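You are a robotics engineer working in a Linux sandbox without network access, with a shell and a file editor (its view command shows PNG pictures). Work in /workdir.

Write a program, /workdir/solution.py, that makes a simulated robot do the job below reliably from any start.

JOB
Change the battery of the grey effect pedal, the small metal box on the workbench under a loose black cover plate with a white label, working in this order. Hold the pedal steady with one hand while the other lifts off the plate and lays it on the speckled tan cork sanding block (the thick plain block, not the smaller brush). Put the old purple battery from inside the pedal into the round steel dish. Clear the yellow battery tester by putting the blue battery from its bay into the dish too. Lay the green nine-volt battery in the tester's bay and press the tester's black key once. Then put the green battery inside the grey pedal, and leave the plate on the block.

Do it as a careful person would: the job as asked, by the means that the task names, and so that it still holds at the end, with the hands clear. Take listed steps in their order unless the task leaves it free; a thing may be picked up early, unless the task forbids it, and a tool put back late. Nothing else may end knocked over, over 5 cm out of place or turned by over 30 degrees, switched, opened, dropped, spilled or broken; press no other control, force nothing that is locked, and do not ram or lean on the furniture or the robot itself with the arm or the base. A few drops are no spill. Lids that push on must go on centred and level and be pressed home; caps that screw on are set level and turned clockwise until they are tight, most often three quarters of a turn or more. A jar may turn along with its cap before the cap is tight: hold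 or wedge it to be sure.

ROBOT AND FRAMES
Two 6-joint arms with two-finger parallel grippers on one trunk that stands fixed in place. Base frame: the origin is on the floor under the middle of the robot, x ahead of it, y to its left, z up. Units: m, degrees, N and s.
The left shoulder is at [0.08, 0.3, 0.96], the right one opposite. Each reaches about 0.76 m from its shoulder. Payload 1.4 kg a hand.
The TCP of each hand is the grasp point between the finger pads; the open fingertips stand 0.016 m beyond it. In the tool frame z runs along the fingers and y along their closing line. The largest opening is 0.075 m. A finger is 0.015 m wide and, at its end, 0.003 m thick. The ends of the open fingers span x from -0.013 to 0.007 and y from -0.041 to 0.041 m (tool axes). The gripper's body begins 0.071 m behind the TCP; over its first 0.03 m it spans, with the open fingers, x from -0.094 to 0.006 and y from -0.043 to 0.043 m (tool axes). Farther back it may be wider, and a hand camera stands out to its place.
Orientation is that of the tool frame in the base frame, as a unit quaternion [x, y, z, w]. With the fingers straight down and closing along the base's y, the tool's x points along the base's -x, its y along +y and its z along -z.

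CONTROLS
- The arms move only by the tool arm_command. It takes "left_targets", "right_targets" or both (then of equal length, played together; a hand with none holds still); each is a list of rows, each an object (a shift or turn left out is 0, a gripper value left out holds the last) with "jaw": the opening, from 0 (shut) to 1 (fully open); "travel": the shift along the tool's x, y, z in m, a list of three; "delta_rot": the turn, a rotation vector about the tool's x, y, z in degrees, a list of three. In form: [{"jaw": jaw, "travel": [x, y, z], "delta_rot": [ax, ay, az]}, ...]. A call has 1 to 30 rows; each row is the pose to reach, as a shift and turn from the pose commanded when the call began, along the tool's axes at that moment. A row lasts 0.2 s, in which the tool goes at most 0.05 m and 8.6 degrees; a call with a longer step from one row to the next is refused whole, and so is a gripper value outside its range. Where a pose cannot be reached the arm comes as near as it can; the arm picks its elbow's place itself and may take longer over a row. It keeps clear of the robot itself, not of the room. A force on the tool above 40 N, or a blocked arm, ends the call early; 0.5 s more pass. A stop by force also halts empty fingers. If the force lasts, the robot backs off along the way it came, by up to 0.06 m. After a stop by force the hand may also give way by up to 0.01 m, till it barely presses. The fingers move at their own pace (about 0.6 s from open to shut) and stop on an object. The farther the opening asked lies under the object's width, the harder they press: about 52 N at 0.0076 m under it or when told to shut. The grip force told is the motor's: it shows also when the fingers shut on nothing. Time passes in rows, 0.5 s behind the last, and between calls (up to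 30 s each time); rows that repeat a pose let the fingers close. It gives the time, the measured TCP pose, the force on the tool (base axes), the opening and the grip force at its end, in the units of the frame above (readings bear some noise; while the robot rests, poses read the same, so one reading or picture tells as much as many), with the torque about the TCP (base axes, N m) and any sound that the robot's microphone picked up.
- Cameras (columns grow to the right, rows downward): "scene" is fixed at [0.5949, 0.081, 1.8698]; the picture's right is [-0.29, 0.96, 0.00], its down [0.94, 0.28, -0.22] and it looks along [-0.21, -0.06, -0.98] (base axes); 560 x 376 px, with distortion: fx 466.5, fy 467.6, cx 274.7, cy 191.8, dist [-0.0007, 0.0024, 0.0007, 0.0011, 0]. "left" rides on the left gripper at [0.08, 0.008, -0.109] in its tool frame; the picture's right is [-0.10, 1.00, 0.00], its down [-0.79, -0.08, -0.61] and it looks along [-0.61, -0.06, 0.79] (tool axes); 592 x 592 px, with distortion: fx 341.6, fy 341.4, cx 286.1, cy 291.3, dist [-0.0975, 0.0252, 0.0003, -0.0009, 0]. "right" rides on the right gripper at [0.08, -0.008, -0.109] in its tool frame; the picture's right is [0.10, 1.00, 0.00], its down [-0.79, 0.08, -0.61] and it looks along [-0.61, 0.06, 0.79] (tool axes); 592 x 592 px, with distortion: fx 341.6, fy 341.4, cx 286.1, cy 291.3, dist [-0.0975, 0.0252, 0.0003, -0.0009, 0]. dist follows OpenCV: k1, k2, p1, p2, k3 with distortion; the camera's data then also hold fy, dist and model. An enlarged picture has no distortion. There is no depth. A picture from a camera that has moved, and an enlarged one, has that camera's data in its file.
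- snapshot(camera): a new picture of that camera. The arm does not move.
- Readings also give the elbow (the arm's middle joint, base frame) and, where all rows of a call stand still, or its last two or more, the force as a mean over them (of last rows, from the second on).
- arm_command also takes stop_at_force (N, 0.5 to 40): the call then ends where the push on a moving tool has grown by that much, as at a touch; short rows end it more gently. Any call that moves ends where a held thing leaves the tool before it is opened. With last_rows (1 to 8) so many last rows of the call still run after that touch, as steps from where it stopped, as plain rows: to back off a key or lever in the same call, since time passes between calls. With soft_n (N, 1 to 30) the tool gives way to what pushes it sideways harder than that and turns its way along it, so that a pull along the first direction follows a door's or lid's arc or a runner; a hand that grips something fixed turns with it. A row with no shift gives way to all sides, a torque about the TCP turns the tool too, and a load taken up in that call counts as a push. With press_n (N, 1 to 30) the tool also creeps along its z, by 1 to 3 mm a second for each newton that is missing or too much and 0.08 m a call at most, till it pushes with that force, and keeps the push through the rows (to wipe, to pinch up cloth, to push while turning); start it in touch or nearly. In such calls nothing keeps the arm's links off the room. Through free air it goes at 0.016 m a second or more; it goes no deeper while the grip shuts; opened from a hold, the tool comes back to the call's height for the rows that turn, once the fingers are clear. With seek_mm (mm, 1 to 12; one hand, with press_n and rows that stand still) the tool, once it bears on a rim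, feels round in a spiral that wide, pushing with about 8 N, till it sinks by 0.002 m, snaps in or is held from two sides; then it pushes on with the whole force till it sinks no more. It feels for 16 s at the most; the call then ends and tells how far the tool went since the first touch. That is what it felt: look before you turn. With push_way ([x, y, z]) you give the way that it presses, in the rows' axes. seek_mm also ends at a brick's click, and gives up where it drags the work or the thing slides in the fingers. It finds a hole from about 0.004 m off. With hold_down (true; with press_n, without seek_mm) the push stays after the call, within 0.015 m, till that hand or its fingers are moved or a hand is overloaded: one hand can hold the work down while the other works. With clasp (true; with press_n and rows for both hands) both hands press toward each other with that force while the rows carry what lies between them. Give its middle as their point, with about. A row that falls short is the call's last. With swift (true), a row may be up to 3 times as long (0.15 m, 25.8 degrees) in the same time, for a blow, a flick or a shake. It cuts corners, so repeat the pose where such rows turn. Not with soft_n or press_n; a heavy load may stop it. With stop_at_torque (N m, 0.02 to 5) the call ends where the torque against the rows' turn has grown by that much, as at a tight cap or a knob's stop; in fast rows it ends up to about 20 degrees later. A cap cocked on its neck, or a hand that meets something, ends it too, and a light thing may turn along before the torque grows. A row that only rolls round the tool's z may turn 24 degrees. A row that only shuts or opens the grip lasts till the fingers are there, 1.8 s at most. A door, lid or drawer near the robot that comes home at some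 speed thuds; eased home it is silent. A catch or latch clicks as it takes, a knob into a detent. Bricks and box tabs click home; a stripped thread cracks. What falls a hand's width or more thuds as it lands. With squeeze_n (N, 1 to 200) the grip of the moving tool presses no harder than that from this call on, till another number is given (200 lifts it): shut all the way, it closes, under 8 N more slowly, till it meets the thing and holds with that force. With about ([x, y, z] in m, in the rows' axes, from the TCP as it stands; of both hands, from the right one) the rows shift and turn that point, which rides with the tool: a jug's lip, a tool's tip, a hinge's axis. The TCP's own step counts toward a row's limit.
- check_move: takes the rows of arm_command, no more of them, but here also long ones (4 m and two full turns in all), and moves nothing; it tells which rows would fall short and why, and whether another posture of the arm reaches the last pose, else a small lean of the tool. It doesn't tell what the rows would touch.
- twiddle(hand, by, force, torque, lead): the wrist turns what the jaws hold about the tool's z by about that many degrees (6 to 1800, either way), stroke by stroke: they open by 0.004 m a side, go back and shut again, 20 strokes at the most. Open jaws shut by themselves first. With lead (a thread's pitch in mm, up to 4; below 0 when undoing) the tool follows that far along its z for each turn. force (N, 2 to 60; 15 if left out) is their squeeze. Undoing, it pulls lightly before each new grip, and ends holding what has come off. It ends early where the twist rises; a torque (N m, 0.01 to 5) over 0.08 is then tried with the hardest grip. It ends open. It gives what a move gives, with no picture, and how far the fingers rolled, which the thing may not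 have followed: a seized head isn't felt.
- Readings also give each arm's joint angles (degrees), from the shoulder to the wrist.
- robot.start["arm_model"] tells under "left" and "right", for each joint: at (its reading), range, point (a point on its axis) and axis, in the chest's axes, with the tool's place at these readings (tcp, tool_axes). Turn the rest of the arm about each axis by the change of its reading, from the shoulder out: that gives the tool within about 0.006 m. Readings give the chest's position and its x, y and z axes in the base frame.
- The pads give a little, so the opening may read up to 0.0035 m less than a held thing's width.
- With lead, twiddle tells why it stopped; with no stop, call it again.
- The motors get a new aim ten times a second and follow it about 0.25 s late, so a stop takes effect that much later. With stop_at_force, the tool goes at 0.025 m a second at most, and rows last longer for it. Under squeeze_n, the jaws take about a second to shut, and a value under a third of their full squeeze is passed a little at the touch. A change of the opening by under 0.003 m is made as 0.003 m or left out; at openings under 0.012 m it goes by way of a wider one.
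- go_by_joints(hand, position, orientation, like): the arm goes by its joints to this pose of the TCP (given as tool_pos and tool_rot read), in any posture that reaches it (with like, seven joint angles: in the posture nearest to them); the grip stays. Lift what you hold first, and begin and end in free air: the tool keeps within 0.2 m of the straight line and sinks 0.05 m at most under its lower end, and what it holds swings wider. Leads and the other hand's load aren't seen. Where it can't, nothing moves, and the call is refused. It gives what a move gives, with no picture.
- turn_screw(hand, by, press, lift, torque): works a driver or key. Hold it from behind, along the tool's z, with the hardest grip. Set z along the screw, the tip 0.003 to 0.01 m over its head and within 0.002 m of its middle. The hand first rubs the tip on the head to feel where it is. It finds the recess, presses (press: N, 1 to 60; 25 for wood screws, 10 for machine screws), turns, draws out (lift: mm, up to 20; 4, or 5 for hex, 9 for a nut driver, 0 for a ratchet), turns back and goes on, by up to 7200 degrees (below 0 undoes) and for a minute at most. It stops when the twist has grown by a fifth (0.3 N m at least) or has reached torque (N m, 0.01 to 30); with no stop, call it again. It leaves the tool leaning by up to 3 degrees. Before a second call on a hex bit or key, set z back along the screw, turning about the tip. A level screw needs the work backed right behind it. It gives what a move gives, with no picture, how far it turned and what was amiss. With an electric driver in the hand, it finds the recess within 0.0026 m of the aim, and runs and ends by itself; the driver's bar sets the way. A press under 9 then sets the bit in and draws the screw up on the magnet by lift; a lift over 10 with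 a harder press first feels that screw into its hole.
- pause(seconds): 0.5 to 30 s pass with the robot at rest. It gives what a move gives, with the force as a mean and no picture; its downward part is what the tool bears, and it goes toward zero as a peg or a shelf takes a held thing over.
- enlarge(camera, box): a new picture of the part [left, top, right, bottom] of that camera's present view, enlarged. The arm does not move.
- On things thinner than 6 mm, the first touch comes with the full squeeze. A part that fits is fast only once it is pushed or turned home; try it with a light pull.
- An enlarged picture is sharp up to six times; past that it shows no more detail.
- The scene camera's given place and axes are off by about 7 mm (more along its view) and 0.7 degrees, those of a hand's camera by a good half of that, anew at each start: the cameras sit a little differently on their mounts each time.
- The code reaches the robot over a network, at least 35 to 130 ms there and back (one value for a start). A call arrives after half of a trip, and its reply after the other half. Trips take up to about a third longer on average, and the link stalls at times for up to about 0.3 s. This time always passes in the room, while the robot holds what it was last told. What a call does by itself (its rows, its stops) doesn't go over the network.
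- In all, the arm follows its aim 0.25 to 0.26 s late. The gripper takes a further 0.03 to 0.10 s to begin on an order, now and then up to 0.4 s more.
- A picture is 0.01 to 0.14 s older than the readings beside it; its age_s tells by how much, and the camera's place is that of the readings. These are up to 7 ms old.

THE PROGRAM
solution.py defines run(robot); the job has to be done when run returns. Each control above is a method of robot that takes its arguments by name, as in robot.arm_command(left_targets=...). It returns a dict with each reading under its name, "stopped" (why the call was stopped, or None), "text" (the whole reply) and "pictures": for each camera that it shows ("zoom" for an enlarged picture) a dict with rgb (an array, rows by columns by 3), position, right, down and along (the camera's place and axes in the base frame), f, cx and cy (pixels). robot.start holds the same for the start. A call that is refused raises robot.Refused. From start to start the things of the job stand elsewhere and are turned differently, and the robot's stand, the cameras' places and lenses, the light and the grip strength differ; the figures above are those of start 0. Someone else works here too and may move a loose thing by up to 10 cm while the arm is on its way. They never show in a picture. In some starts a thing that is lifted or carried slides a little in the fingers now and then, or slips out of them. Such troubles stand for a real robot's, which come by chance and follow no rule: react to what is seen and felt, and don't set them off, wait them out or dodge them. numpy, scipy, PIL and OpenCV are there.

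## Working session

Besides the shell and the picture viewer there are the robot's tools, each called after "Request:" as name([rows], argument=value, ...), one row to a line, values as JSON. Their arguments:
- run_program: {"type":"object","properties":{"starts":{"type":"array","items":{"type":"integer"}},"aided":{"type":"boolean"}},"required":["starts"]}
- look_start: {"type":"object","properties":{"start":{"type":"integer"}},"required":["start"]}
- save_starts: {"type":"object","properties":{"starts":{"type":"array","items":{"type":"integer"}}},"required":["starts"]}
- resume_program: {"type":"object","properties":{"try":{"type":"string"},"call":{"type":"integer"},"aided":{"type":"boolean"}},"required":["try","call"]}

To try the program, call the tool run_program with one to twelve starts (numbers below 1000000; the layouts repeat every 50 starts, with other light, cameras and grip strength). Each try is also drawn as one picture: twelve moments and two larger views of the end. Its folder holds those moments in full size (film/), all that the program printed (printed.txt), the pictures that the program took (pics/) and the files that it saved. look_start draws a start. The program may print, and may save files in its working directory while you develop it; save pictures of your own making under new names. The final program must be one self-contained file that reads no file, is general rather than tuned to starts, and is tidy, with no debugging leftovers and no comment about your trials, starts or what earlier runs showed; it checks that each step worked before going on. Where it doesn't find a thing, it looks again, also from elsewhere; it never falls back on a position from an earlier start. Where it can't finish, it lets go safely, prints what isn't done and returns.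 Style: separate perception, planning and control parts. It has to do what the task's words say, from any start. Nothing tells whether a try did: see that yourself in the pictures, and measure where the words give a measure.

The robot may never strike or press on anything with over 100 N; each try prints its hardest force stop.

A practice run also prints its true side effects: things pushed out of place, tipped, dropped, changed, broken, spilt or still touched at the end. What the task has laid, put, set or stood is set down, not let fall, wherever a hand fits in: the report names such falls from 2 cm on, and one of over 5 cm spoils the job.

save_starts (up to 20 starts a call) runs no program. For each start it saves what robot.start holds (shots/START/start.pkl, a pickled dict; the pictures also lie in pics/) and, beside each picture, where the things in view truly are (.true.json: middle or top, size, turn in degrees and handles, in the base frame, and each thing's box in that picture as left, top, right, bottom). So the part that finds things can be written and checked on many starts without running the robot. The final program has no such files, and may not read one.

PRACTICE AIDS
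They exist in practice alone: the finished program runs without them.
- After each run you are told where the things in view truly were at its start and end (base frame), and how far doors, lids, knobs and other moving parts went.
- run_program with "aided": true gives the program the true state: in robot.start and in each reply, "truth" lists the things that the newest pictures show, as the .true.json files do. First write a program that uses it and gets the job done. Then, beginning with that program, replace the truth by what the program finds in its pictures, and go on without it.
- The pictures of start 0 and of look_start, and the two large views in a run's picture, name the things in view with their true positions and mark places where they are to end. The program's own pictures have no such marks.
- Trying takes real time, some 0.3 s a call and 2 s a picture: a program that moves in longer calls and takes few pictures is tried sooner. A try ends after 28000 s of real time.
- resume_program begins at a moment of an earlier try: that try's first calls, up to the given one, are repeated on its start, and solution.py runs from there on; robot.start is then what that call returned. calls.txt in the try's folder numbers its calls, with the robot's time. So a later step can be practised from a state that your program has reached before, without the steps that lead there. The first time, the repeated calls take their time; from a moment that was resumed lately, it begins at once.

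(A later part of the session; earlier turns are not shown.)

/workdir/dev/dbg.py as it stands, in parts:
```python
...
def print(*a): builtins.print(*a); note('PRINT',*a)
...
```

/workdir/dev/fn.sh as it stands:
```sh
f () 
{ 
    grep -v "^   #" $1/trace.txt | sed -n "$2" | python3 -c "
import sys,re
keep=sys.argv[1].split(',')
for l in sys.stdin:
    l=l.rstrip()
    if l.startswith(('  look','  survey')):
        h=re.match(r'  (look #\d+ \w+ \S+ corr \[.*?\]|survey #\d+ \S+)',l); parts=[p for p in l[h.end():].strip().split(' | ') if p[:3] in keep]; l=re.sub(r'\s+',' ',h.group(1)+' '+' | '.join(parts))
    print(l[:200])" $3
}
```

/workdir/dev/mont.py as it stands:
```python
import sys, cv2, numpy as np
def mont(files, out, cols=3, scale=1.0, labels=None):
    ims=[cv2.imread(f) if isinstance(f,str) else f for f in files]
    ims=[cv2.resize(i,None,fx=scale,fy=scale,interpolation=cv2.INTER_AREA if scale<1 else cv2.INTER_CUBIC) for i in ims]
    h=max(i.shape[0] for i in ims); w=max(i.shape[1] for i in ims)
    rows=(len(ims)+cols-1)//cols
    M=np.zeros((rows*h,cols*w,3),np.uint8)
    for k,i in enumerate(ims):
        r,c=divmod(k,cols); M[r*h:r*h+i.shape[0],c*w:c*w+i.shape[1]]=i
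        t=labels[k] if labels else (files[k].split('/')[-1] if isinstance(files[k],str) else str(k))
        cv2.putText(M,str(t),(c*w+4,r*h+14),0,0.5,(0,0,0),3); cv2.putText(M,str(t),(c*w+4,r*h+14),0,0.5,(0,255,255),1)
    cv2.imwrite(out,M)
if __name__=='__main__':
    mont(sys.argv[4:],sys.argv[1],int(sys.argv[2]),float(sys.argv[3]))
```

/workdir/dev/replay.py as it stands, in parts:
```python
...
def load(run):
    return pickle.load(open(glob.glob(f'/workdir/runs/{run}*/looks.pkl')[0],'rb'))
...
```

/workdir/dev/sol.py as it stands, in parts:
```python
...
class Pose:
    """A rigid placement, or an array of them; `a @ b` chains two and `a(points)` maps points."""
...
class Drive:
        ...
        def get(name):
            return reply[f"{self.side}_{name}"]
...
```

```bash
cd /workdir/runs; . ../dev/fn.sh; grep -B6 -A3 "look #56" 017_start12/trace.txt | cut -c1-250; cd ..; cat > dev/t32.py <<'E'
from replay import *
D=load(sys.argv[1])
for n in map(int,sys.argv[3:]):
    L=next(l for l in D['looks'] if l.get('n')==n)
    for (name,p,d,h),(_,a) in zip(L['things'],L['after']):
        if name[:3] in sys.argv[2].split(','):
            print(n,name,'before',p and p[0]*1e3,p and round(Pose(*p).yaw),'doubt',np.sqrt(np.diag(d))*np.r_[[1e3]*3,[57.3]*3],'trust %.2f'%L['trust'][name],'after',a and a[0]*1e3,a and round(Pose(*a).yaw))
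E
OMP_NUM_THREADS=1 python3 dev/t32.py 017_start12 pla,ped 46 49 51 56 58; cd runs;  f 017_start12 '/MOVE purple/,$p' ped,gre,pur | cut -c1-170 | grep -v "grip \[" | head -90
```

```text
   #52 t=104 right rows=5  [537.1   7.4 926.1] w=22.1 g=0 F= [1.5 0.4 0.2]
   #53 t=106 right rows=3  [537.6   8.5 920.6] w=22.1 g=0 F= [-4.7 -1.2 -0.2]
  lowered; off by [ 0.6  1.  -2.5] () {'slack': 0.0025}
   #54 t=108 right rows=1 jaw=0.0 [536.8   7.8 919.1] w=3.0 g=13 F= [-0.5  0.2  2.7]
 approach left plate cost 3.29 at [405.6  26.8 939.2] yaw -0 pitch 25 roll 0 open 75
   #55 t=112 left rows=17  [398.8  21.3 963.9] w=75.0 g=0 F= [-3.5  2.8 -0.6]
  look #56 left 1.8s corr [ 1.6 -0.2  0.   0.   0.2 -0. ] pla 0.88/191 e[ 3.2 -7.4  0.5]-0 | ped 0.85/111 e[ 4.4 -7.2  0. ]0 | tes 0.87/91 e[ 2.9 -5.9  0. ]-0 | blo 0.95/43 e[ 2.1 -8.9 -0. ]1 | dis 0.81/67 e[ 1.8 -7.7 -0. ] | blu 0.85/18 e[ 1.  -2.1 
PRINT Trying again: the plate is not where it was.
   #57 t=118 left rows=19  [ 264.4  344.8 1062.9] w=75.0 g=0 F= [ 1.4 -0.8  1.8]
  survey #58 2.4s pla 0.75/206 e[ 3.2 -7.4  0.5]-0 | ped 0.95/108 e[ 4.4 -7.2  0. ]0 | tes? 0.00/0 e[ 2.9 -5.9  0. ]-0 | blo 0.96/104 e[ 2.1 -8.9 -0. ]1 | dis 0.98/180 e[ 1.8 -7.7 -0. ] | blu? 0.00/0 e[ 1.  -2.1  2.3]-177 | gre 0.98/24 e[ 5.5 -9.   0
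46 plate before [448.   28.8 929.5] 0 doubt [0.8 0.8 0.  0.  0.  0.8] trust 0.90 after [447.7  29.1 929.5] 0
PRINT 46 plate before [448.   28.8 929.5] 0 doubt [0.8 0.8 0.  0.  0.  0.8] trust 0.90 after [447.7  29.1 929.5] 0
46 pedal before [473.6  22.3 904. ] 1 doubt [0.8 0.8 0.  0.  0.  0.8] trust 0.98 after [473.6  23.  904. ] 0
PRINT 46 pedal before [473.6  22.3 904. ] 1 doubt [0.8 0.8 0.  0.  0.  0.8] trust 0.98 after [473.6  23.  904. ] 0
49 plate before [447.7  29.1 929.5] 0 doubt [0.8 0.8 0.  0.  0.  0.8] trust 0.92 after [448.2  27.6 929.5] -1
PRINT 49 plate before [447.7  29.1 929.5] 0 doubt [0.8 0.8 0.  0.  0.  0.8] trust 0.92 after [448.2  27.6 929.5] -1
49 pedal before [473.6  23.  904. ] 0 doubt [0.8 0.8 0.  0.  0.  0.8] trust 0.98 after [473.4  24.9 904. ] 0
PRINT 49 pedal before [473.6  23.  904. ] 0 doubt [0.8 0.8 0.  0.  0.  0.8] trust 0.98 after [473.4  24.9 904. ] 0
51 plate before [448.2  27.6 929.5] -1 doubt [0.8 0.8 0.  0.  0.  0.8] trust 0.92 after [448.4  26.5 929.5] 0
PRINT 51 plate before [448.2  27.6 929.5] -1 doubt [0.8 0.8 0.  0.  0.  0.8] trust 0.92 after [448.4  26.5 929.5] 0
51 pedal before [473.4  24.9 904. ] 0 doubt [0.8 0.8 0.  0.  0.  0.8] trust 0.98 after [473.4  25.7 904. ] 0
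PRINT 51 pedal before [473.4  24.9 904. ] 0 doubt [0.8 0.8 0.  0.  0.  0.8] trust 0.98 after [473.4  25.7 904. ] 0
56 plate before [448.4  26.5 929.5] 0 doubt [4.1 4.1 0.  0.  0.  4.1] trust 0.92 after [453.2  38.6 929.5] -9
PRINT 56 plate before [448.4  26.5 929.5] 0 doubt [4.1 4.1 0.  0.  0.  4.1] trust 0.92 after [453.2  38.6 929.5] -9
56 pedal before [473.4  25.7 904. ] 0 doubt [4.1 4.1 0.  0.  0.  4.1] trust 0.98 after [478.4  31.8 904. ] -10
PRINT 56 pedal before [473.4  25.7 904. ] 0 doubt [4.1 4.1 0.  0.  0.  4.1] trust 0.98 after [478.4  31.8 904. ] -10
58 plate before [453.2  38.6 929.5] -9 doubt [0.8 0.8 0.  0.  0.  0.8] trust 0.88 after [453.2  38.6 929.5] -9
PRINT 58 plate before [453.2  38.6 929.5] -9 doubt [0.8 0.8 0.  0.  0.  0.8] trust 0.88 after [453.2  38.6 929.5] -9
58 pedal before [478.4  31.8 904. ] -10 doubt [0.8 0.8 0.  0.  0.  0.8] trust 0.98 after [478.4  31.8 904. ] -10
PRINT 58 pedal before [478.4  31.8 904. ] -10 doubt [0.8 0.8 0.  0.  0.  0.8] trust 0.98 after [478.4  31.8 904. ] -10
MOVE purple battery
INSPECT purple battery
survey #100 1.8s ped 0.95/250 e[ 3.1 -9. 0. ]-0 | pur 0.94/50 e[ 3.3 -8.7 0.5]-0 | gre 0.96/43 e[ 4.8 -9.5 0.5]1
look #102 left 1.4s corr [ 0.7 1.5 -3.5 0.2 0. -0.1] ped 0.96/181 e[ 2.6 -9.2 0. ]-0 | pur 0.96/50 e[ 4.1 -9.5 0.5]0 | gre 0.98/39 e[ 4. -8.9 0.5]1
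 plan 0.4s ('left purple battery cost 2.38 at [505.2  30.3 918.8] yaw -91 pitch 35 roll -0 open 40', '->', 'dish', '')
 approach left purple battery cost 2.38 at [505.2  30.3 918.8] yaw -91 pitch 35 roll -0 open 40
look #105 left 1.0s corr [-1.9 0.2 0.7 0.1 0. -0.6] ped 0.89/229 e[ 2.8 -8.8 0. ]-1 | pur 0.92/27 e[ 3.5 -10.2 0.5]0
look #107 left 1.0s corr [ 0.9 1.1 0.1 0. -0.1 0. ] ped 0.88/222 e[ 2.6 -9.2 0. ]-1 | pur 0.91/27 e[ 3.1 -10.8 0.5]0
  steer miss [-2.7  1.  -4.9  0.1] angle 1.0
look #109 left 0.9s corr [ 0.2 0.6 -0. 0. -0. 0. ] ped 0.87/223 e[ 2.6 -9.4 0. ]-1 | pur 0.90/25 e[ 3.2 -11.3 0.5]0
  steer miss [-0.8  1.6  0.1 -0.3] angle 0.4
  lowered; off by [ 1.2  0.7 -3.6] () {'slack': inf}
look #111 left 1.0s corr [ 0.4 0.3 -0.6 -0.1 -0.1 0.1] ped 0.86/199 e[ 2.4 -9.3 0. ]-1 | pur 0.94/17 e[ 3.1 -11.6 0.5]0
  steer miss [-1.7  1.2  4.3 -0.4] angle 0.6
look #115 left 1.0s corr [-0.1 -0. -0.1 -0. -0. 0. ] ped 0.85/198 e[ 2.4 -9.1 0. ]-1 | pur 0.94/17 e[ 3.1 -11.8 0.5]0
  steer miss [ 0.4  0.5  7.4 -0.1] angle 0.6
look #117 left 1.0s corr [-0.1 0.3 -0.3 -0. 0. 0.1] ped 0.88/206 e[ 2.4 -9.1 0. ]-1 | pur 0.91/19 e[ 3.2 -11.9 0.5]-0
  steer miss [-0.2  0.6  2.  -0.3] angle 0.3
  lowered; off by [ 0.6  0.3 -0.8] (0.0, np.float64(0.0036666666666683354)) {}
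look #121 left 0.8s corr [-0.1 -0.3 0.7 0.1 0.1 -0. ] ped 0.86/212 e[ 2.7 -9.1 0. ]-1 | pur* 0.91/22 e[ 2.1 -10.4 -0. ]0
 approach left dish cost 0.00 at [568.1 215.  916. ] yaw -60 pitch 35 roll -0 open 30
look #123 left 0.8s corr [-0.7 -2.8 -0.2 -0.6 0.6 0.3] ped 0.77/186 e[ 2.6 -8.6 0. ]-1 | pur* 0.99/22 e[ 3.7 -9.3 0.1]1
look #125 left 0.8s corr [ 0.3 0.1 1.4 0. -0.1 0.1] ped 0.77/181 e[ 2.4 -8.6 0. ]-1 | pur* 1.00/22 e[ 3.2 -9.4 -0.2]0
  steer miss [-1.4  0.2 -7.2 -0.1] angle 0.5
look #127 left 0.7s corr [ 0. 0.2 0.3 -0. -0. 0. ] ped 0.78/176 e[ 2.2 -8.7 0. ]-1 | pur* 0.99/22 e[ 3.5 -9.3 -0.2]0
  steer miss [-0.2  1.   2.7 -0. ] angle 0.5
  lowered; off by [ 2.1 -1.3 -0. ] () {'push': 0.004, 'slack': 0.003}
INSPECT purple battery
look #132 left 2.6s corr [-0.5 0.2 -0.8 0.1 -0.1 -0. ] ped 0.96/15 e[ 2.2 -8.8 0. ]-1 | pur 0.85/50 e[ 2.2 -9.4 -0. ]2
MOVE blue battery
INSPECT blue battery
look #135 right 1.0s corr [ 1.7 -0.8 -1.3 0.8 0.4 -0.2] ped 0.82/166 e[ 1.9 -8. 0. ]-1 | gre 0.90/50 e[ 3.5 -7.7 0.5]1
 plan 0.8s ('left blue battery cost 5.16 at [ 503.7 -117.6  922.5] yaw -88 pitch 48 roll 2 open 46', '->', 'dish', '')
 approach left blue battery cost 5.16 at [ 503.7 -117.6  922.5] yaw -88 pitch 48 roll 2 open 46
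look #139 left 0.6s corr [-0. 1.6 -2.3 0.3 -0.1 0. ] gre 0.79/39 e[ 3.1 -8.4 0.5]1
look #141 left 0.8s corr [ 0.2 0.4 -0.3 0.1 0.1 -0. ] gre 0.79/39 e[ 2.9 -8.9 0.5]1
  steer miss [ 0.1 -0.5  2.2 -0.5] angle 0.5
  lowered; off by [ 2.  -0.6 -0.1] (0.0, np.float64(0.002671544039567486)) {}
look #145 left 0.7s corr [-1. -0.3 0.5 -0. -0.1 -0.1] gre 0.79/39 e[ 3.1 -8.9 0.5]1
 approach left dish cost 0.00 at [527.8 184.1 919.9] yaw -60 pitch 49 roll -0 open 30
look #147 left 1.2s corr [ 0.5 -1.8 1.3 -0.2 0.3 0.2] ped 0.84/242 e[ 2.3 -8.8 0. ]-1 | pur 0.78/50 e[ 2.3 -9.4 0. ]1
look #149 left 1.4s corr [-0.2 -0.1 0.8 -0.1 -0. 0. ] ped 0.85/239 e[ 2.4 -9.1 0. ]-1 | pur 0.79/50 e[ 2.4 -9.3 0. ]0
  steer miss [-0.   0.1 -4.6 -0.3] angle 0.5
look #151 left 1.6s corr [ 0. -0.2 -0.3 0. 0.1 0. ] ped 0.89/167 e[ 2.4 -9.2 0. ]-1 | pur 0.75/42 e[ 2.4 -9.4 0. ]0
  steer miss [1.4 1.2 8.9 0.1] angle 1.3
look #153 left 1.7s corr [-0. 0.3 -0.7 0. 0. 0. ] ped 0.88/184 e[ 2.3 -9.6 0. ]-1 | pur 0.76/44 e[ 2.5 -9.4 0. ]-0
  steer miss [ 0.   1.   6.5 -0.2] angle 1.0
look #155 left 1.8s corr [ 0.1 0.4 -0.1 -0.1 0. -0. ] ped 0.86/237 e[ 2.2 -9.8 0. ]-1 | pur 0.78/50 e[ 2.4 -9.4 0. ]-0
  steer miss [-1.8  0.  -0.5 -0.2] angle 0.3
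  lowered; off by [ 0.2 -0.4  0.2] () {'push': 0.004, 'slack': 0.003}
INSPECT blue battery
look #160 left 4.4s corr [ 0.4 0.2 1. -0. -0.3 -0.2] ped 0.98/112 e[ 2.1 -9.7 0. ]-0 | pur 0.90/50 e[ 2. -9.1 0. ]0
MOVE green battery
INSPECT green battery
look #163 right 1.5s corr [-0.1 -0.9 0.8 -0. 0.1 -0.1] ped 0.89/245 e[ 2.3 -8.4 0. ]-0 | gre 0.89/50 e[ 3.7 -8.4 0.5]1
 plan 4.5s ('right green battery cost 0.16 at [453.6 -84.5 903.3] yaw 1 pitch 20 roll -0 open 62', '->', 'bench', (0, array([ 0.4, -0.3]), 150))
 approach right green battery cost 0.16 at [453.6 -84.5 903.3] yaw 1 pitch 20 roll -0 open 62
look #166 right 1.1s corr [-0.1 -0.4 0.3 -0. -0.1 0. ] ped 0.86/173 e[ 2.7 -8.1 0. ]-1 | gre 0.97/50 e[ 3.9 -8.6 0.5]1
look #168 right 1.0s corr [ 0. -0.1 0.2 -0. -0. -0.1] ped 0.87/130 e[ 2.9 -7.9 0. ]-1 | gre 0.97/50 e[ 4.1 -8.4 0.5]1
  steer miss [-0.6  0.7 -1.8  0.1] angle 0.2
  lowered; off by [ 0.7 -0.2 -0.1] () {'slack': inf}
look #170 right 0.9s corr [-0.8 1.1 0.1 -0. 0.1 0.1] ped 0.86/104 e[ 3.4 -7.7 0. ]-1 | gre 0.94/50 e[ 4.3 -8.7 0.5]1
  steer miss [-1.2  0.3 -0.1  0. ] angle 0.3
  lowered; off by [ 0.4  0.8 -0.8] (0.0, np.float64(0.003666666666827837)) {}
look #174 right 0.9s corr [-0.1 0.3 -0.3 0. 0. 0.1] ped 0.83/143 e[ 3.2 -8.3 0. ]-1 | gre* 0.91/34 e[ 5. -8.5 -0.1]0
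 approach right bench cost 0.00 at [ 421.6 -264.1  902.6] yaw 61 pitch 22 roll 0 open 52
look #176 right 0.4s corr [-1.2 1.9 0. -0.3 -0.2 0.3] gre* 0.90/36 e[ 5.5 -5.2 -0.6]-0
look #178 right 0.8s corr [ 1.2 -0.3 0.5 0.1 0.2 -0. ] ped? 0.32/78 e[ 3.2 -8.3 0. ]-1 | gre* 0.94/34 e[ 6.1 -5.3 -0.1]0
  steer miss [-1.  -0.2  0.7 -0. ] angle 0.6
  lowered; off by [ 0.1  0.4 -0.1] () {'push': 0.004, 'slack': 0.003}
INSPECT green battery
look #183 right 0.7s corr [ 1.1 0.4 -1.1 0.2 -0.1 -0.7] ped 0.95/71 e[ 2.7 -8.4 0. ]-1 | gre 0.91/39 e[ 4.7 -6.1 0.5]-1
 plan 1.2s ('right green battery cost 1.24 at [ 419.2 -258.1  906.3] yaw -31 pitch 20 roll -0 open 46', '->', 'tester', '')
 approach right green battery cost 1.24 at [ 419.2 -258.1  906.3] yaw -31 pitch 20 roll -0 open 46
look #186 right 0.6s corr [-1.7 -0.5 0.6 -0. -0.3 -0.2] gre 0.98/43 e[ 4.7 -6.7 0.5]-1
look #188 right 0.5s corr [-0.9 1.6 0.9 -0.1 0. -0.2] gre 0.97/43 e[ 4.9 -7.4 0.5]-1
  steer miss [-2.2  0.7 -4.3  0.4] angle 0.5
look #190 right 0.5s corr [ 0. 0.3 -0.1 0. -0. 0. ] gre 0.98/43 e[ 4.9 -7.6 0.5]-1
  steer miss [-0.3 -0.4  0.8  0. ] angle 0.1
  lowered; off by [-0.7 -0.1 -1.3] (0.0, np.float64(0.002672262645016336)) {}
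look #194 right 0.4s corr [-0.1 -0.3 -0.3 -0. 0. -0. ] gre* 1.00/16 e[ 5.3 -7.6 0.1]-1
 approach right tester cost 1.45 at [ 503.7 -135.4  925.5] yaw 89 pitch 20 roll -7 open 30
look #196 right 0.6s corr [ 0.2 -4. -1.1 -0.5 -0.1 0.2] ped 0.77/58 e[ 3. -8.1 0. ]-1 | gre* 0.98/15 e[ 2.3 -4.5 -1.9]0
look #198 right 0.7s corr [ 0.1 -0.4 0.3 -0. 0.1 -0. ] ped 0.81/55 e[ 3. -8.3 0. ]-1 | gre* 0.95/15 e[ 2.6 -4.3 -1.2]-0
  steer miss [-0.3  3.2 -1.6  0.1] angle 0.4
look #200 right 0.6s corr [ 0.2 0.3 -0.2 0. -0. 0. ] ped 0.78/60 e[ 2.9 -8.5 0. ]-1 | gre* 0.97/15 e[ 1.7 -4.5 -0.4]-0
  steer miss [-0.1 -0.4 -2.2  0. ] angle 0.3
  lowered; off by [ 0.1 -0.3 -2.6] () {'push': 0.004, 'slack': 0.003}
INSPECT green battery
look #205 right 0.9s corr [ 1.9 0.9 -1.5 0.6 0.2 0.2] ped 0.82/162 e[ 2.9 -8.2 0. ]-1 | gre 0.88/39 e[ 3.9 -6.6 0.4]-1
```

```bash
cd /workdir/runs; . ../dev/fn.sh; f 017_start4 '1,$p' pur,gre | grep -B7 -A3 "PRINT Trying" | cut -c1-170; grep -B12 -A2 "slipped" 017_start4/trace.txt | grep "^   #" | cut -c1-250; f 017_start12 '1,$p' gre,tes | grep -B7 -A3 "green battery is not" | cut -c1-170
```

```text
look #68 right 3.6s corr [ 0.3 0.1 -0.6 0.1 -0. -0. ] pur? 0.10/9 e[3.3 8.2 0.5]-1
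  steer miss [ 2.4 -1.7  1.4  0.4] angle 0.8
look #71 right 3.2s corr [ 0. 0.4 -0.2 0. -0. -0. ] pur? 0.08/8 e[3.3 8.2 0.5]-1
  steer miss [ 0.3 -0.   4.1  0. ] angle 0.3
look #75 right 3.8s corr [ 0. -0. 0.6 -0.1 0. -0. ] pur 0.86/16 e[4.4 9.6 0.5]4
  steer miss [-1.2  1.6 -4.8  6. ] angle 6.0
look #81 right 3.5s corr [-0.4 0.8 -0.2 0. 0.1 0. ] pur? 0.97/20 e[ 1.3 16.3 0.5]9
PRINT Trying again: the purple battery is not where it was.
survey #84 1.1s pur 0.65/39 e[ 1.3 16.3 0.5]9 | gre 0.97/40 e[3.6 1.5 0.5]-0
MOVE purple battery
INSPECT purple battery
--
  steer miss [-3.4  0.1  2.  -0.3] angle 1.2
look #176 right 1.1s corr [-0. 0.2 -0.2 -0.1 0.1 0. ] gre 0.89/50 e[1.7 5.1 0.5]-0
  steer miss [-0.6  0.9  2.3  0.2] angle 0.8
  lowered; off by [0.4 0.6 2.4] (0.0, np.float64(0.0026666666667880534)) {}
look #180 right 1.1s corr [ 0.4 -0.9 -0.7 0.1 -0. -0.1] gre* 0.96/36 e[ 2.9 5.8 -0.4]-0
     grip [ 2.1 -1.6 20.6]  yaw 90 pitch 20 roll 1 load tilt [-0.7 -1.4]
 approach right tester cost 0.54 at [ 550.  -216.8  925. ] yaw -1 pitch 21 roll -7 open 52
PRINT Trying again: the green battery slipped out of the right hand.
MOVE green battery
INSPECT green battery
look #184 right 1.5s corr [-1. -0.5 1. -0.1 -0.1 -0.3] pur? 0.38/30 e[ 4.1 2.5 -0.1]-0 | gre 0.98/50 e[2.8 4.5 1.5]-1
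   #175 t=323 right rows=2  [ 483.4 -185.2  919.1] w=61.8 g=0 F= [-2.4 -0.9  0.4]
   #177 t=326 right rows=4  [ 484.5 -183.7  909.8] w=61.8 g=0 F= [-0.8  0.3  1.8]
   #178 t=327 right rows=1 jaw=0.0 [ 484.7 -183.5  909.4] w=43.8 g=57 F= [ 1.8 -0.4  2.1]
   #179 t=328 right rows=3  [ 483.4 -183.8  929.5] w=43.8 g=57 F= [-3.8 -0.9 -2.8]
   #181 t=332 right rows=23  [ 491.1 -192.5  977.5] w=0.0 g=44 F= [-0.1  0.6  1.2] stopped=stopped in row 7 (right hand): the held thing left the tool; the commanded pose is now the measured one stopped in row 7 (right hand)=the held thing left the t
   #182 t=333 right rows=1 jaw=0.0 [ 491.1 -192.5  977.4] w=0.0 g=44 F= [-0.2  0.4 -0.5]
look #214 right 0.8s corr [ 1.5 -1.4 -0.9 0.3 0. 0. ] tes 0.90/220 e[ 3.2 -6.5 0. ]-0 | gre 0.90/39 e[ 4.1 -6.8 0.1]-0
 plan 0.5s ('right green battery cost 3.89 at [ 507.1 -135.4  922.9] yaw 89 pitch 35 roll 0 open 35', '->', 'pedal', '')
 approach right green battery cost 3.89 at [ 507.1 -135.4  922.9] yaw 89 pitch 35 roll 0 open 35
look #217 right 0.8s corr [-0.8 0.7 0.9 -0.6 -0.4 0.1] tes 0.92/158 e[ 4.1 -6.7 0. ]-0 | gre 0.90/41 e[ 2.9 -6.7 0.2]0
look #219 right 5.9s corr [-0.1 -0.3 -0.1 0.1 -0.1 0. ] tes 0.92/161 e[ 4.1 -6.6 0. ]-0 | gre 0.06/39 e[ 2.9 -6.6 0.2]-0
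  steer miss [ 0.7  0.6 -5.7 -0. ] angle 0.8
look #221 right 6.4s corr [ 0.2 -0.4 -0.3 0. -0.1 -0. ] tes 0.92/155 e[ 3.9 -6.1 0. ]-0 | gre 0.91/16 e[ -0.1 25.7 -13.5]-2
PRINT Trying again: the green battery is not where it was.
survey #224 5.7s tes 0.80/188 e[ 3.9 -6.1 0. ]-0 | gre 0.77/46 e[ 2.6 -5.1 10. ]-1
MOVE green battery
INSPECT green battery
```

```bash
cd /workdir/runs; python3 ../dev/mont.py ../view/a.png 3 0.55 017_start12/v219_right.jpg 017_start12/v221_right.jpg 017_start12/v224_scene.jpg 017_start4/v068_right.jpg 017_start4/v075_right.jpg 017_start4/v081_right.jpg; cd ..; OMP_NUM_THREADS=1 python3 dev/t32.py 017_start12 gre 214 217 219 221 | grep -v PRINT; OMP_NUM_THREADS=1 python3 dev/t32.py 017_start4 pur 64 66 68 71 75 81 | grep -v PRINT; cd runs; . ../dev/fn.sh; f 017_start4 '/MOVE purple/,/look #68/p' pur,ped
```

```text
214 green battery before [ 507.3 -131.2  902.2] -91 doubt [0.8 0.8 0.3 0.3 0.3 0.8] trust 0.94 after [ 507.1 -130.8  902.1] -91
217 green battery before [ 507.1 -130.8  902.1] -91 doubt [0.8 0.8 0.2 0.3 0.3 0.8] trust 0.94 after [ 505.9 -130.7  902.2] -91
219 green battery before [ 505.9 -130.7  902.2] -91 doubt [0.8 0.8 0.2 0.3 0.3 0.8] trust 0.94 after [ 505.9 -130.6  902.2] -91
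221 green battery before [ 505.9 -130.6  902.2] -91 doubt [0.8 0.8 0.2 0.3 0.3 0.8] trust 0.94 after [502.9 -98.3 888.5] -93
64 purple battery before [551.8 -66.3 904.5] -91 doubt [0.8 0.8 0.  0.  0.  0.8] trust 0.93 after [551.  -63.1 904.5] -93
66 purple battery before [551.  -63.1 904.5] -93 doubt [0.8 0.8 0.  0.  0.  0.8] trust 0.92 after [551.3 -62.8 904.5] -92
68 purple battery before [551.3 -62.8 904.5] -92 doubt [0.8 0.8 0.  0.  0.  0.8] trust 0.92 after [551.3 -62.8 904.5] -92
71 purple battery before [551.3 -62.8 904.5] -92 doubt [0.8 0.8 0.  0.  0.  0.8] trust 0.92 after [551.3 -62.8 904.5] -92
75 purple battery before [551.3 -62.8 904.5] -92 doubt [0.8 0.8 0.  0.  0.  0.8] trust 0.92 after [552.4 -61.4 904.5] -87
81 purple battery before [552.4 -61.4 904.5] -87 doubt [0.8 0.8 0.  0.  0.  0.8] trust 0.86 after [549.3 -54.7 904.5] -82
MOVE purple battery
INSPECT purple battery
survey #59 3.2s ped 0.89/230 e[3.2 3.5 0. ]0 | pur 0.59/50 e[3.2 4.6 0.5]-0
look #61 right 0.7s corr [ 1.3 0.7 -0.7 0.1 0. -0.3] ped 0.84/211 e[2.7 4.6 0. ]-0 | pur 0.93/39 e[3.8 4.7 0.5]-0
 plan 0.3s ('right purple battery cost 4.04 at [550.6 -72.2 921.4] yaw 79 pitch 40 roll -0 open 40', '->', 'dish', '')
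 approach right purple battery cost 4.04 at [550.6 -72.2 921.4] yaw 79 pitch 40 roll -0 open 40
look #64 right 3.0s corr [-0.4 2.7 0. -0.1 -0.3 -0. ] ped 0.81/240 e[2.6 5.9 0. ]0 | pur 0.92/23 e[3. 7.9 0.5]-2
look #66 right 0.6s corr [ 0.3 -0.1 0.7 -0. -0.1 -0.1] ped 0.81/227 e[2.3 6.4 0. ]-0 | pur 0.89/19 e[3.3 8.2 0.5]-1
  steer miss [ 0.1  0.5 -2.1  0.2] angle 0.5
  lowered; off by [ 2.4  1.1 -0.8] () {'slack': inf}
look #68 right 3.6s corr [ 0.3 0.1 -0.6 0.1 -0. -0. ] ped 0.79/201 e[2.2 7. 0. ]-0 | pur? 0.10/9 e[3.3 8.2 0.5]-1
MOVE purple battery
INSPECT purple battery
look #86 right 1.8s corr [-0.2 -3.7 -0.3 -0.2 0.4 0.1] ped 0.92/220 e[2.6 4.5 0. ]-0 | pur 0.88/39 e[3.8 4.5 0.5]0
 plan 2.1s ('right purple battery cost 6.30 at [549.4 -79.1 923.4] yaw 79 pitch 40 roll -0 open 40', '->', 'dish', '')
 approach right purple battery cost 6.30 at [549.4 -79.1 923.4] yaw 79 pitch 40 roll -0 open 40
look #88 right 6.2s corr [-0.3 2.4 0.1 0.1 -0.2 0.1] ped 0.81/230 e[2.3 5.8 0. ]-0 | pur 0.91/21 e[2.6 8.2 0.5]-2
look #90 right 1.3s corr [ 1. -1.1 -0.5 0. -0. -0.1] ped 0.79/209 e[2.1 6.9 0. ]-0 | pur 0.88/14 e[2.4 8.8 0.5]-2
  steer miss [ 0.5  0.9  7.9 -0.3] angle 0.6
look #92 right 1.3s corr [ 0. -0.4 0.1 -0. -0. -0.2] ped 0.82/218 e[2.2 6.9 0. ]-0 | pur 0.90/17 e[2.8 9. 0.5]-2
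  steer miss [-0.8  0.8  2.  -0.1] angle 0.5
  lowered; off by [-0.1 -0.4  2.7] () {'slack': inf}
look #94 right 5.4s corr [-0.1 0.3 0.1 -0. -0. 0. ] ped 0.77/205 e[2.1 7.2 0. ]-0 | pur? 0.20/13 e[2.8 9. 0.5]-2
  steer miss [-0.2  0.2 -2.8  0.3] angle 0.5
  lowered; off by [-1.2 -1.  -1.4] (np.float64(0.001499999999987782), np.float64(0.0020000000000040727)) {}
look #98 right 1.3s corr [-0.2 -0.1 0.8 -0.1 -0. 0. ] ped 0.82/216 e[1.8 6.7 0. ]-0 | pur* 0.90/13 e[ 2. 6.7 -0.5]1
     grip [ 0.7 -0.  22.4]  yaw 77 pitch 40 roll 0 load tilt [-0.3 -0.2]
 approach right dish cost 0.69 at [560.8  75.2 921. ] yaw 30 pitch 47 roll 0 open 30
look #100 right 1.1s corr [ 1.7 -4.6 -1.9 -0.4 0.5 0.4] ped? 0.09/23 e[1.8 6.7 0. ]-0 | pur* 0.81/45 e[1.8 2. 1.3]1
     grip [ 0.1 -0.3 21.7]  yaw 31 pitch 48 roll 0 load tilt [-9.6 -0.3]
look #102 right 0.9s corr [ 0.3 -0.2 -0.2 0. 0.1 0. ] pur* 0.82/45 e[ 3. 2.5 -6.6]-0
     grip [ 4.6  0.2 27.7] SLID yaw 30 pitch 47 roll -0 load tilt [18.3  0.5]
  steer miss [-0.9  0.6 10.  -0.3] angle 0.5
look #104 right 1.1s corr [-0.5 0.4 -0.5 -0. 0.1 0. ] ped? 0.00/19 e[1.8 6.7 0. ]-0 | pur* 0.84/47 e[ 3.3 1.9 -6.6]-2
     grip [ 4.7 -0.2 27.7]  yaw 30 pitch 46 roll -0 load tilt [18.5  0.5]
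  steer miss [-0.1  1.8  5.7  0.1] angle 1.0
look #106 right 1.0s corr [-0.2 0.6 -0.2 -0. -0. 0. ] ped? 0.00/14 e[1.8 6.7 0. ]-0 | pur* 0.84/47 e[ 3.6 2.3 -6.3]-1
     grip [ 4.4 -0.1 28. ]  yaw 30 pitch 47 roll 0 load tilt [18.1  0.7]
  steer miss [-0.6 -0.7  4.7  0.1] angle 0.5
look #108 right 1.1s corr [-0.1 0.2 -0.2 -0. 0. 0. ] ped? 0.00/15 e[1.8 6.7 0. ]-0 | pur* 0.84/47 e[ 3.4 2.3 -6.1]-2
     grip [ 4.5  0.3 27.7]  yaw 30 pitch 47 roll 0 load tilt [18.2  0.8]
  steer miss [-0.9 -0.6  4.6  0.1] angle 0.5
look #110 right 1.0s corr [-0.3 0.3 -0.3 0. 0.1 -0. ] ped? 0.01/18 e[1.8 6.7 0. ]-0 | pur* 0.84/47 e[ 3.8 1.6 -6.2]-2
     grip [ 4.6  0.2 27.8]  yaw 30 pitch 47 roll -0 load tilt [18.3  0.7]
  steer miss [-0.7  0.3  4.5  0.1] angle 0.6
  lowered; off by [-0.9  0.  -2.5] () {'push': 0.004, 'slack': 0.003}
INSPECT purple battery
look #116 right 1.1s corr [ 0.8 0.5 0.6 0.2 -0.2 0. ] ped 0.77/56 e[2.1 3.3 0. ]-1 | pur 0.87/39 e[ 4.6 3.9 -0. ]-2
MOVE blue battery
INSPECT blue battery
look #118 right 1.1s corr [-0.4 0.9 1.7 0.6 0.1 0.2] ped 0.89/163 e[2.6 3.4 0. ]-0
 plan 1.0s ('right blue battery cost 2.29 at [ 553.7 -220.4  924.1] yaw -2 pitch 23 roll -3 open 68', '->', 'bench', (np.float64(0.5112137297789254), array([0.5, 0.2]), 330))
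 approach right blue battery cost 2.29 at [ 553.7 -220.4  924.1] yaw -2 pitch 23 roll -3 open 68
look #121 right 0.9s corr [ 0.3 -0.8 1.5 -0.2 -0.1 -0.2] ped 0.91/87 e[2.2 3.6 0. ]-0
look #123 right 0.9s corr [-0.5 1.1 -0.4 -0.1 -0. -0. ] ped 0.91/84 e[2.3 3.5 0. ]-0
  steer miss [-1.3  1.3 -5.6  0.1] angle 0.6
look #126 right 1.0s corr [-0.1 0.8 -0. -0.1 0. 0. ] ped 0.91/81 e[2.5 3.3 0. ]-1
  steer miss [-1.   0.  -2.6  0.3] angle 0.4
  lowered; off by [ 0.4  0.6 -0.6] (0.0, np.float64(0.0037732360852319826)) {}
look #130 right 1.0s corr [-0.5 0.2 0.1 -0. -0. -0. ] ped 0.90/78 e[2.3 3.6 0. ]-0
     grip [ 8.6 -1.3 16.7]  yaw -3 pitch 24 roll -3 load tilt [ 1.6 -6.8]
 approach right bench cost 1.56 at [468.7 153.6 908.6] yaw 61 pitch 39 roll -1 open 52
look #132 right 1.3s corr [ 1.4 -1.8 -2.7 -0.1 0.3 0.2] pur 0.73/20 e[5.3 2.5 0. ]-2
     grip [ 8.4 -1.  16.4]  yaw 61 pitch 42 roll -2 load tilt [0.3 7.3]
look #134 right 1.0s corr [ 0.8 0.1 -0.5 -0.1 -0.1 -0. ] 
     grip [ 8.3 -1.  16.4]  yaw 61 pitch 39 roll -2 load tilt [0.4 4. ]
  steer miss [ 1.3 -0.4 -2.9  0.1] angle 0.6
  lowered; off by [4.  4.1 3.4] () {'push': 0.004, 'slack': 0.003}
INSPECT blue battery
look #140 right 1.0s corr [-1. 1.1 -0.1 0.4 -0.1 0. ] pur 0.92/30 e[ 5.3 3. -0. ]-2
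 plan 1.2s ('left blue battery cost 1.72 at [481.5 163.8 902.9] yaw -30 pitch 35 roll -0 open 46', '->', 'dish', '')
 approach left blue battery cost 1.72 at [481.5 163.8 902.9] yaw -30 pitch 35 roll -0 open 46
look #144 left 1.5s corr [-0.5 1.9 -0. 0.2 0.1 0.2] ped 0.79/233 e[2.6 3.7 0. ]0 | pur 0.86/30 e[4.9 1.9 0. ]-2
look #146 left 1.4s corr [ 0.2 -0.9 -0.4 -0. -0. -0.1] ped 0.79/199 e[3.1 4.3 0. ]1 | pur 0.84/25 e[4.8 1.8 0. ]-2
  steer miss [ 0.5 -2.5 -4.9  0.3] angle 1.0
look #148 left 1.3s corr [-0.5 -1.3 0. -0. -0. -0.1] ped 0.81/186 e[3.4 4.7 0. ]1 | pur 0.84/25 e[4.9 2. 0. ]-2
  steer miss [ 0.9 -1.1 -0.4  0.3] angle 0.3
  lowered; off by [-0.3 -0.8 -0.3] () {'slack': inf}
look #150 left 1.2s corr [-0.2 -0.8 0.1 0.2 0. -0. ] ped 0.87/66 e[3.5 4.9 0. ]1 | pur 0.70/22 e[4.6 1.8 0. ]-2
  steer miss [1.  0.2 0.2 0.4] angle 0.4
  lowered; off by [ 0.6 -0.9  0.2] (0.0, np.float64(0.003683229231574492)) {}
look #154 left 1.5s corr [-0.7 0.5 -0.6 -0.1 -0.1 0.1] ped 0.80/230 e[ 3.3 4.5 -0. ]1 | pur 0.69/16 e[4.8 1.8 0. ]-2
     grip [10.6  0.3 10.3]  yaw -29 pitch 35 roll -0 load tilt [-1.2  0.8]
 approach left dish cost 0.61 at [612.4 121.9 920. ] yaw -32 pitch 44 roll -1 open 30
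look #156 left 0.8s corr [-0.6 -0.4 -0.3 0.1 0.3 0.2] ped 0.91/75 e[ 3.2 4.9 -0. ]1 | pur 0.83/50 e[ 4. 2.3 -0. ]-1
     grip [ 9.7 -0.2 11.3]  yaw -31 pitch 44 roll -0 load tilt [ 9.6 -0.5]
look #158 left 0.8s corr [ 0. 0.1 -0.1 -0. 0.1 0. ] ped 0.87/69 e[ 3. 5. -0.]0 | pur 0.90/50 e[ 4.1 2.1 -0.1]-0
     grip [ 9.9  0.  11. ]  yaw -31 pitch 45 roll -0 load tilt [ 9.7 -0.2]
  steer miss [ 2.1  0.3 -6.2 -0.4] angle 0.8
look #160 left 0.9s corr [-0.1 -0.1 -0.2 -0. 0. 0. ] ped 0.87/64 e[ 3. 5.1 -0. ]0 | pur 0.93/50 e[ 4.2 2. -0.1]-0
     grip [ 9.7 -0.2 11.6]  yaw -32 pitch 44 roll -1 load tilt [ 8.9 -0.6]
  steer miss [ 0.5 -0.5  0.8  0. ] angle 0.0
  lowered; off by [ 2.5 -0.9  0.2] () {'push': 0.004, 'slack': 0.003}
INSPECT blue battery
look #165 left 4.2s corr [ 0.7 1.2 0.4 0. -0.1 0. ] ped 0.96/27 e[ 2.8 4.3 -0. ]-0 | pur 0.86/39 e[ 4.1 2.5 -0.1]-0
MOVE green battery
INSPECT green battery
look #168 right 5.7s corr [ 0. -0.2 2.8 -0.1 -0.1 -0.4] ped 0.91/208 e[ 3.1 4.2 -0. ]-0 | pur? 0.20/39 e[ 4.1 2.5 -0.1]-0
 plan 0.8s ('right green battery cost 1.26 at [ 487.5 -182.6  906.3] yaw 90 pitch 20 roll 0 open 62', '->', 'tester', '')
 approach right green battery cost 1.26 at [ 487.5 -182.6  906.3] yaw 90 pitch 20 roll 0 open 62
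look #171 right 1.4s corr [-0.4 0.8 -0. 0.1 -0.4 0.2] ped 0.75/170 e[2.6 4.3 0. ]-0
look #173 right 1.2s corr [ 1.1 0.2 -0.1 0. 0.1 -0. ] ped 0.74/128 e[2.6 4.6 0. ]-0
  steer miss [-3.4  0.1  2.  -0.3] angle 1.2
look #176 right 1.1s corr [-0. 0.2 -0.2 -0.1 0.1 0. ] ped 0.75/131 e[2.7 4.7 0. ]-0
  steer miss [-0.6  0.9  2.3  0.2] angle 0.8
  lowered; off by [0.4 0.6 2.4] (0.0, np.float64(0.0026666666667880534)) {}
look #180 right 1.1s corr [ 0.4 -0.9 -0.7 0.1 -0. -0.1] ped 0.82/140 e[2.3 4.9 0. ]-0
     grip [ 2.1 -1.6 20.6]  yaw 90 pitch 20 roll 1 load tilt [-0.7 -1.4]
 approach right tester cost 0.54 at [ 550.  -216.8  925. ] yaw -1 pitch 21 roll -7 open 52
PRINT Trying again: the green battery slipped out of the right hand.
MOVE green battery
INSPECT green battery
look #184 right 1.5s corr [-1. -0.5 1. -0.1 -0.1 -0.3] ped 0.90/244 e[3.1 4.3 0. ]-0 | pur? 0.38/30 e[ 4.1 2.5 -0.1]-0
 plan 1.4s ('right green battery cost 2.71 at [ 503.6 -191.   906.9] yaw 6 pitch 9 roll -3 open 46', '->', 'tester', '')
 approach right green battery cost 2.71 at [ 503.6 -191.   906.9] yaw 6 pitch 9 roll -3 open 46
look #187 right 1.2s corr [ 0.1 0.1 -0.1 -0.1 0.1 -0. ] ped 0.87/195 e[3.1 4.2 0. ]-0
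look #189 right 0.9s corr [-0.3 0.7 0.4 0.1 0. 0. ] ped 0.82/152 e[ 3.4 4.2 -0. ]-1
  steer miss [0.2 0.7 0.4 0.2] angle 0.3
  lowered; off by [-0.6  0.5 -0.6] () {'slack': inf}
look #191 right 0.9s corr [ 0.2 -0.6 -0.2 0. -0. 0. ] ped 0.86/134 e[ 3.4 4.5 -0. ]-1
  steer miss [ 0.1  0.4  0.7 -0.5] angle 0.5
  lowered; off by [-0.2  0.1 -0.2] (0.0, np.float64(0.0033039786363695534)) {}
look #195 right 0.9s corr [-0.3 -0.1 -0.1 -0. 0.1 -0. ] ped 0.83/196 e[ 3.3 4.3 -0. ]-0
     grip [ 0.2 -0.1 17.4]  yaw 6 pitch 10 roll -3 load tilt [-0.4 -2.3]
 approach right tester cost 2.26 at [ 553.4 -217.8  924.1] yaw -91 pitch 11 roll 7 open 30
look #197 right 0.4s corr [-1. 0.4 -0.9 -0.2 -0.3 0.1] 
     grip [ 0.1 -0.3 17.6]  yaw -91 pitch 11 roll 9 load tilt [-0.9 10.1]
look #199 right 0.6s corr [-0.2 0. 0.2 -0.2 -0.1 0. ] 
     grip [ 1.  -0.7 16.1]  yaw -91 pitch 11 roll 6 load tilt [-0.9  7. ]
  steer miss [ 2.  -0.  -2.4 -0.3] angle 0.5
look #204 right 0.5s corr [-0.1 -0.4 -0.6 -0.1 -0.1 -0. ] 
     grip [ 0.8 -0.5 16.5]  yaw -92 pitch 11 roll 6 load tilt [-0.5  6.6]
  steer miss [ 0.6 -0.6  4.9  0.4] angle 1.0
look #210 right 0.5s corr [ 0.1 0.2 -0.1 -0.1 -0.1 0. ] 
     grip [ 0.5 -0.2 17. ]  yaw -91 pitch 11 roll 7 load tilt [-0.3  7.2]
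  steer miss [-1.5 -0.2  3.6 -0.1] angle 0.2
look #212 right 0.5s corr [-0.1 0.2 0.1 -0. -0.1 0. ] 
     grip [ 1.  -0.5 16.2]  yaw -92 pitch 11 roll 6 load tilt [-1.4  6.8]
  steer miss [0.7 0.8 4.8 0.1] angle 0.3
look #218 right 0.6s corr [ 0.1 -0.1 0.5 -0. -0.1 -0. ] 
     grip [ 1.  -0.6 16.1]  yaw -92 pitch 11 roll 6 load tilt [-0.6  6.6]
  steer miss [ 1.7 -0.7  1.7  0.2] angle 0.5
  lowered; off by [ 0.9 -0.5 -3.2] () {'push': 0.004, 'slack': 0.003}
INSPECT green battery
look #226 right 0.8s corr [ 1.2 -1.1 -0.9 0.5 0.7 -0.3] ped 0.89/148 e[ 3.2 3.9 -0. ]-1
 approach right tester cost 0.44 at [ 553.3 -281.4  928.3] yaw -0 pitch 20 roll 0 open 0
look #229 right 0.7s corr [-0.8 1.5 1.7 0.1 0.1 0.2] ped 0.91/27 e[ 3.5 4.3 -0. ]-0
look #231 right 0.5s corr [-0. 0. 0.4 0. 0.1 0. ] 
  steer miss [-0.5 -1.7 -1.6  0.1] angle 0.2
  lowered; off by [ 2.1  0.4 -1.4] (0.012, inf) {}
MOVE green battery
INSPECT green battery
look #235 right 0.9s corr [ 0.9 -1.9 -1.2 0.2 0. 0. ] ped 0.88/145 e[ 3.3 4.5 -0. ]-1
 plan 0.2s ('right green battery cost 4.20 at [ 554.8 -219.3  923.2] yaw -2 pitch 30 roll -0 open 68', '->', 'pedal', '')
 approach right green battery cost 4.20 at [ 554.8 -219.3  923.2] yaw -2 pitch 30 roll -0 open 68
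look #238 right 0.8s corr [ 0.2 0.3 0.8 -0.2 0.2 -0.1] ped 0.89/88 e[ 3.1 4.9 -0. ]-1
look #240 right 5.0s corr [-0.2 1.5 0.9 -0. -0.1 0.1] ped 0.85/80 e[ 3.3 4.7 -0. ]-1
  steer miss [-2.3  0.9  1.2 -0.4] angle 0.4
look #242 right 4.3s corr [-0.3 0.1 0.1 0. 0. 0. ] ped 0.82/75 e[ 3.3 4.8 -0. ]-1
  steer miss [ 0.   0.5  2.2 -0.2] angle 0.5
  lowered; off by [ 1.4 -0.5  0.2] (np.float64(0.002891708686026777), np.float64(0.001536097104657741)) {}
look #246 right 0.7s corr [-1.3 0.2 -0.5 -0. 0.1 -0.1] ped 0.89/76 e[ 2.8 5.3 -0. ]-1
     grip [ 8.4 -1.3 19.3]  yaw -2 pitch 29 roll -1 load tilt [ 0.2 -2.9]
 approach right pedal cost 2.93 at [548.5 -65.9 934.6] yaw -1 pitch 33 roll 7 open 52
look #248 right 5.6s corr [ 1. -1.3 -0.8 -0.1 -0.4 -0.3] ped 0.93/143 e[ 2.6 4.4 -0. ]-1 | pur? 0.21/39 e[ 4.1 2.5 -0.1]-0
     grip [ 8.1 -1.4 19.8]  yaw -1 pitch 34 roll 7 load tilt [-7.6  1.7]
look #250 right 5.6s corr [-0.2 1. -0. 0.1 -0.1 0.1] ped 0.92/156 e[2.3 4. 0. ]-1 | pur? 0.30/25 e[ 4.1 2.5 -0.1]-0
     grip [ 8.1 -1.6 20. ]  yaw -1 pitch 33 roll 7 load tilt [-7.4  1.1]
  steer miss [-0.6 -0.5 -0.4 -0.3] angle 0.4
  lowered; off by [ 1.   0.8 -5.6] () {'push': 0.004, 'slack': 0.003}
INSPECT green battery
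look #255 right 1.6s corr [-0.2 -1.1 -0.8 0.1 0. -0. ] ped 0.85/219 e[2.1 3.9 0. ]-1 | pur? 0.49/37 e[ 4.1 2.5 -0.1]-0
survey #257 2.0s ped 0.90/230 e[2.1 3.9 0. ]-1 | pur 0.93/43 e[ 4.1 2.5 -0.1]-0
PRINT The battery is changed.
TRUTH ped [520. -69. 904.] yaw -1.0 tilt 0; pla [442.  64. 911.] yaw -32.0 tilt 0; blo [440.  68. 895.] yaw -122.0 tilt 0; pur [573.  82. 902.] yaw -150.0 tilt 0; dis [591. 100. 901.] yaw -83.0 tilt 0
```

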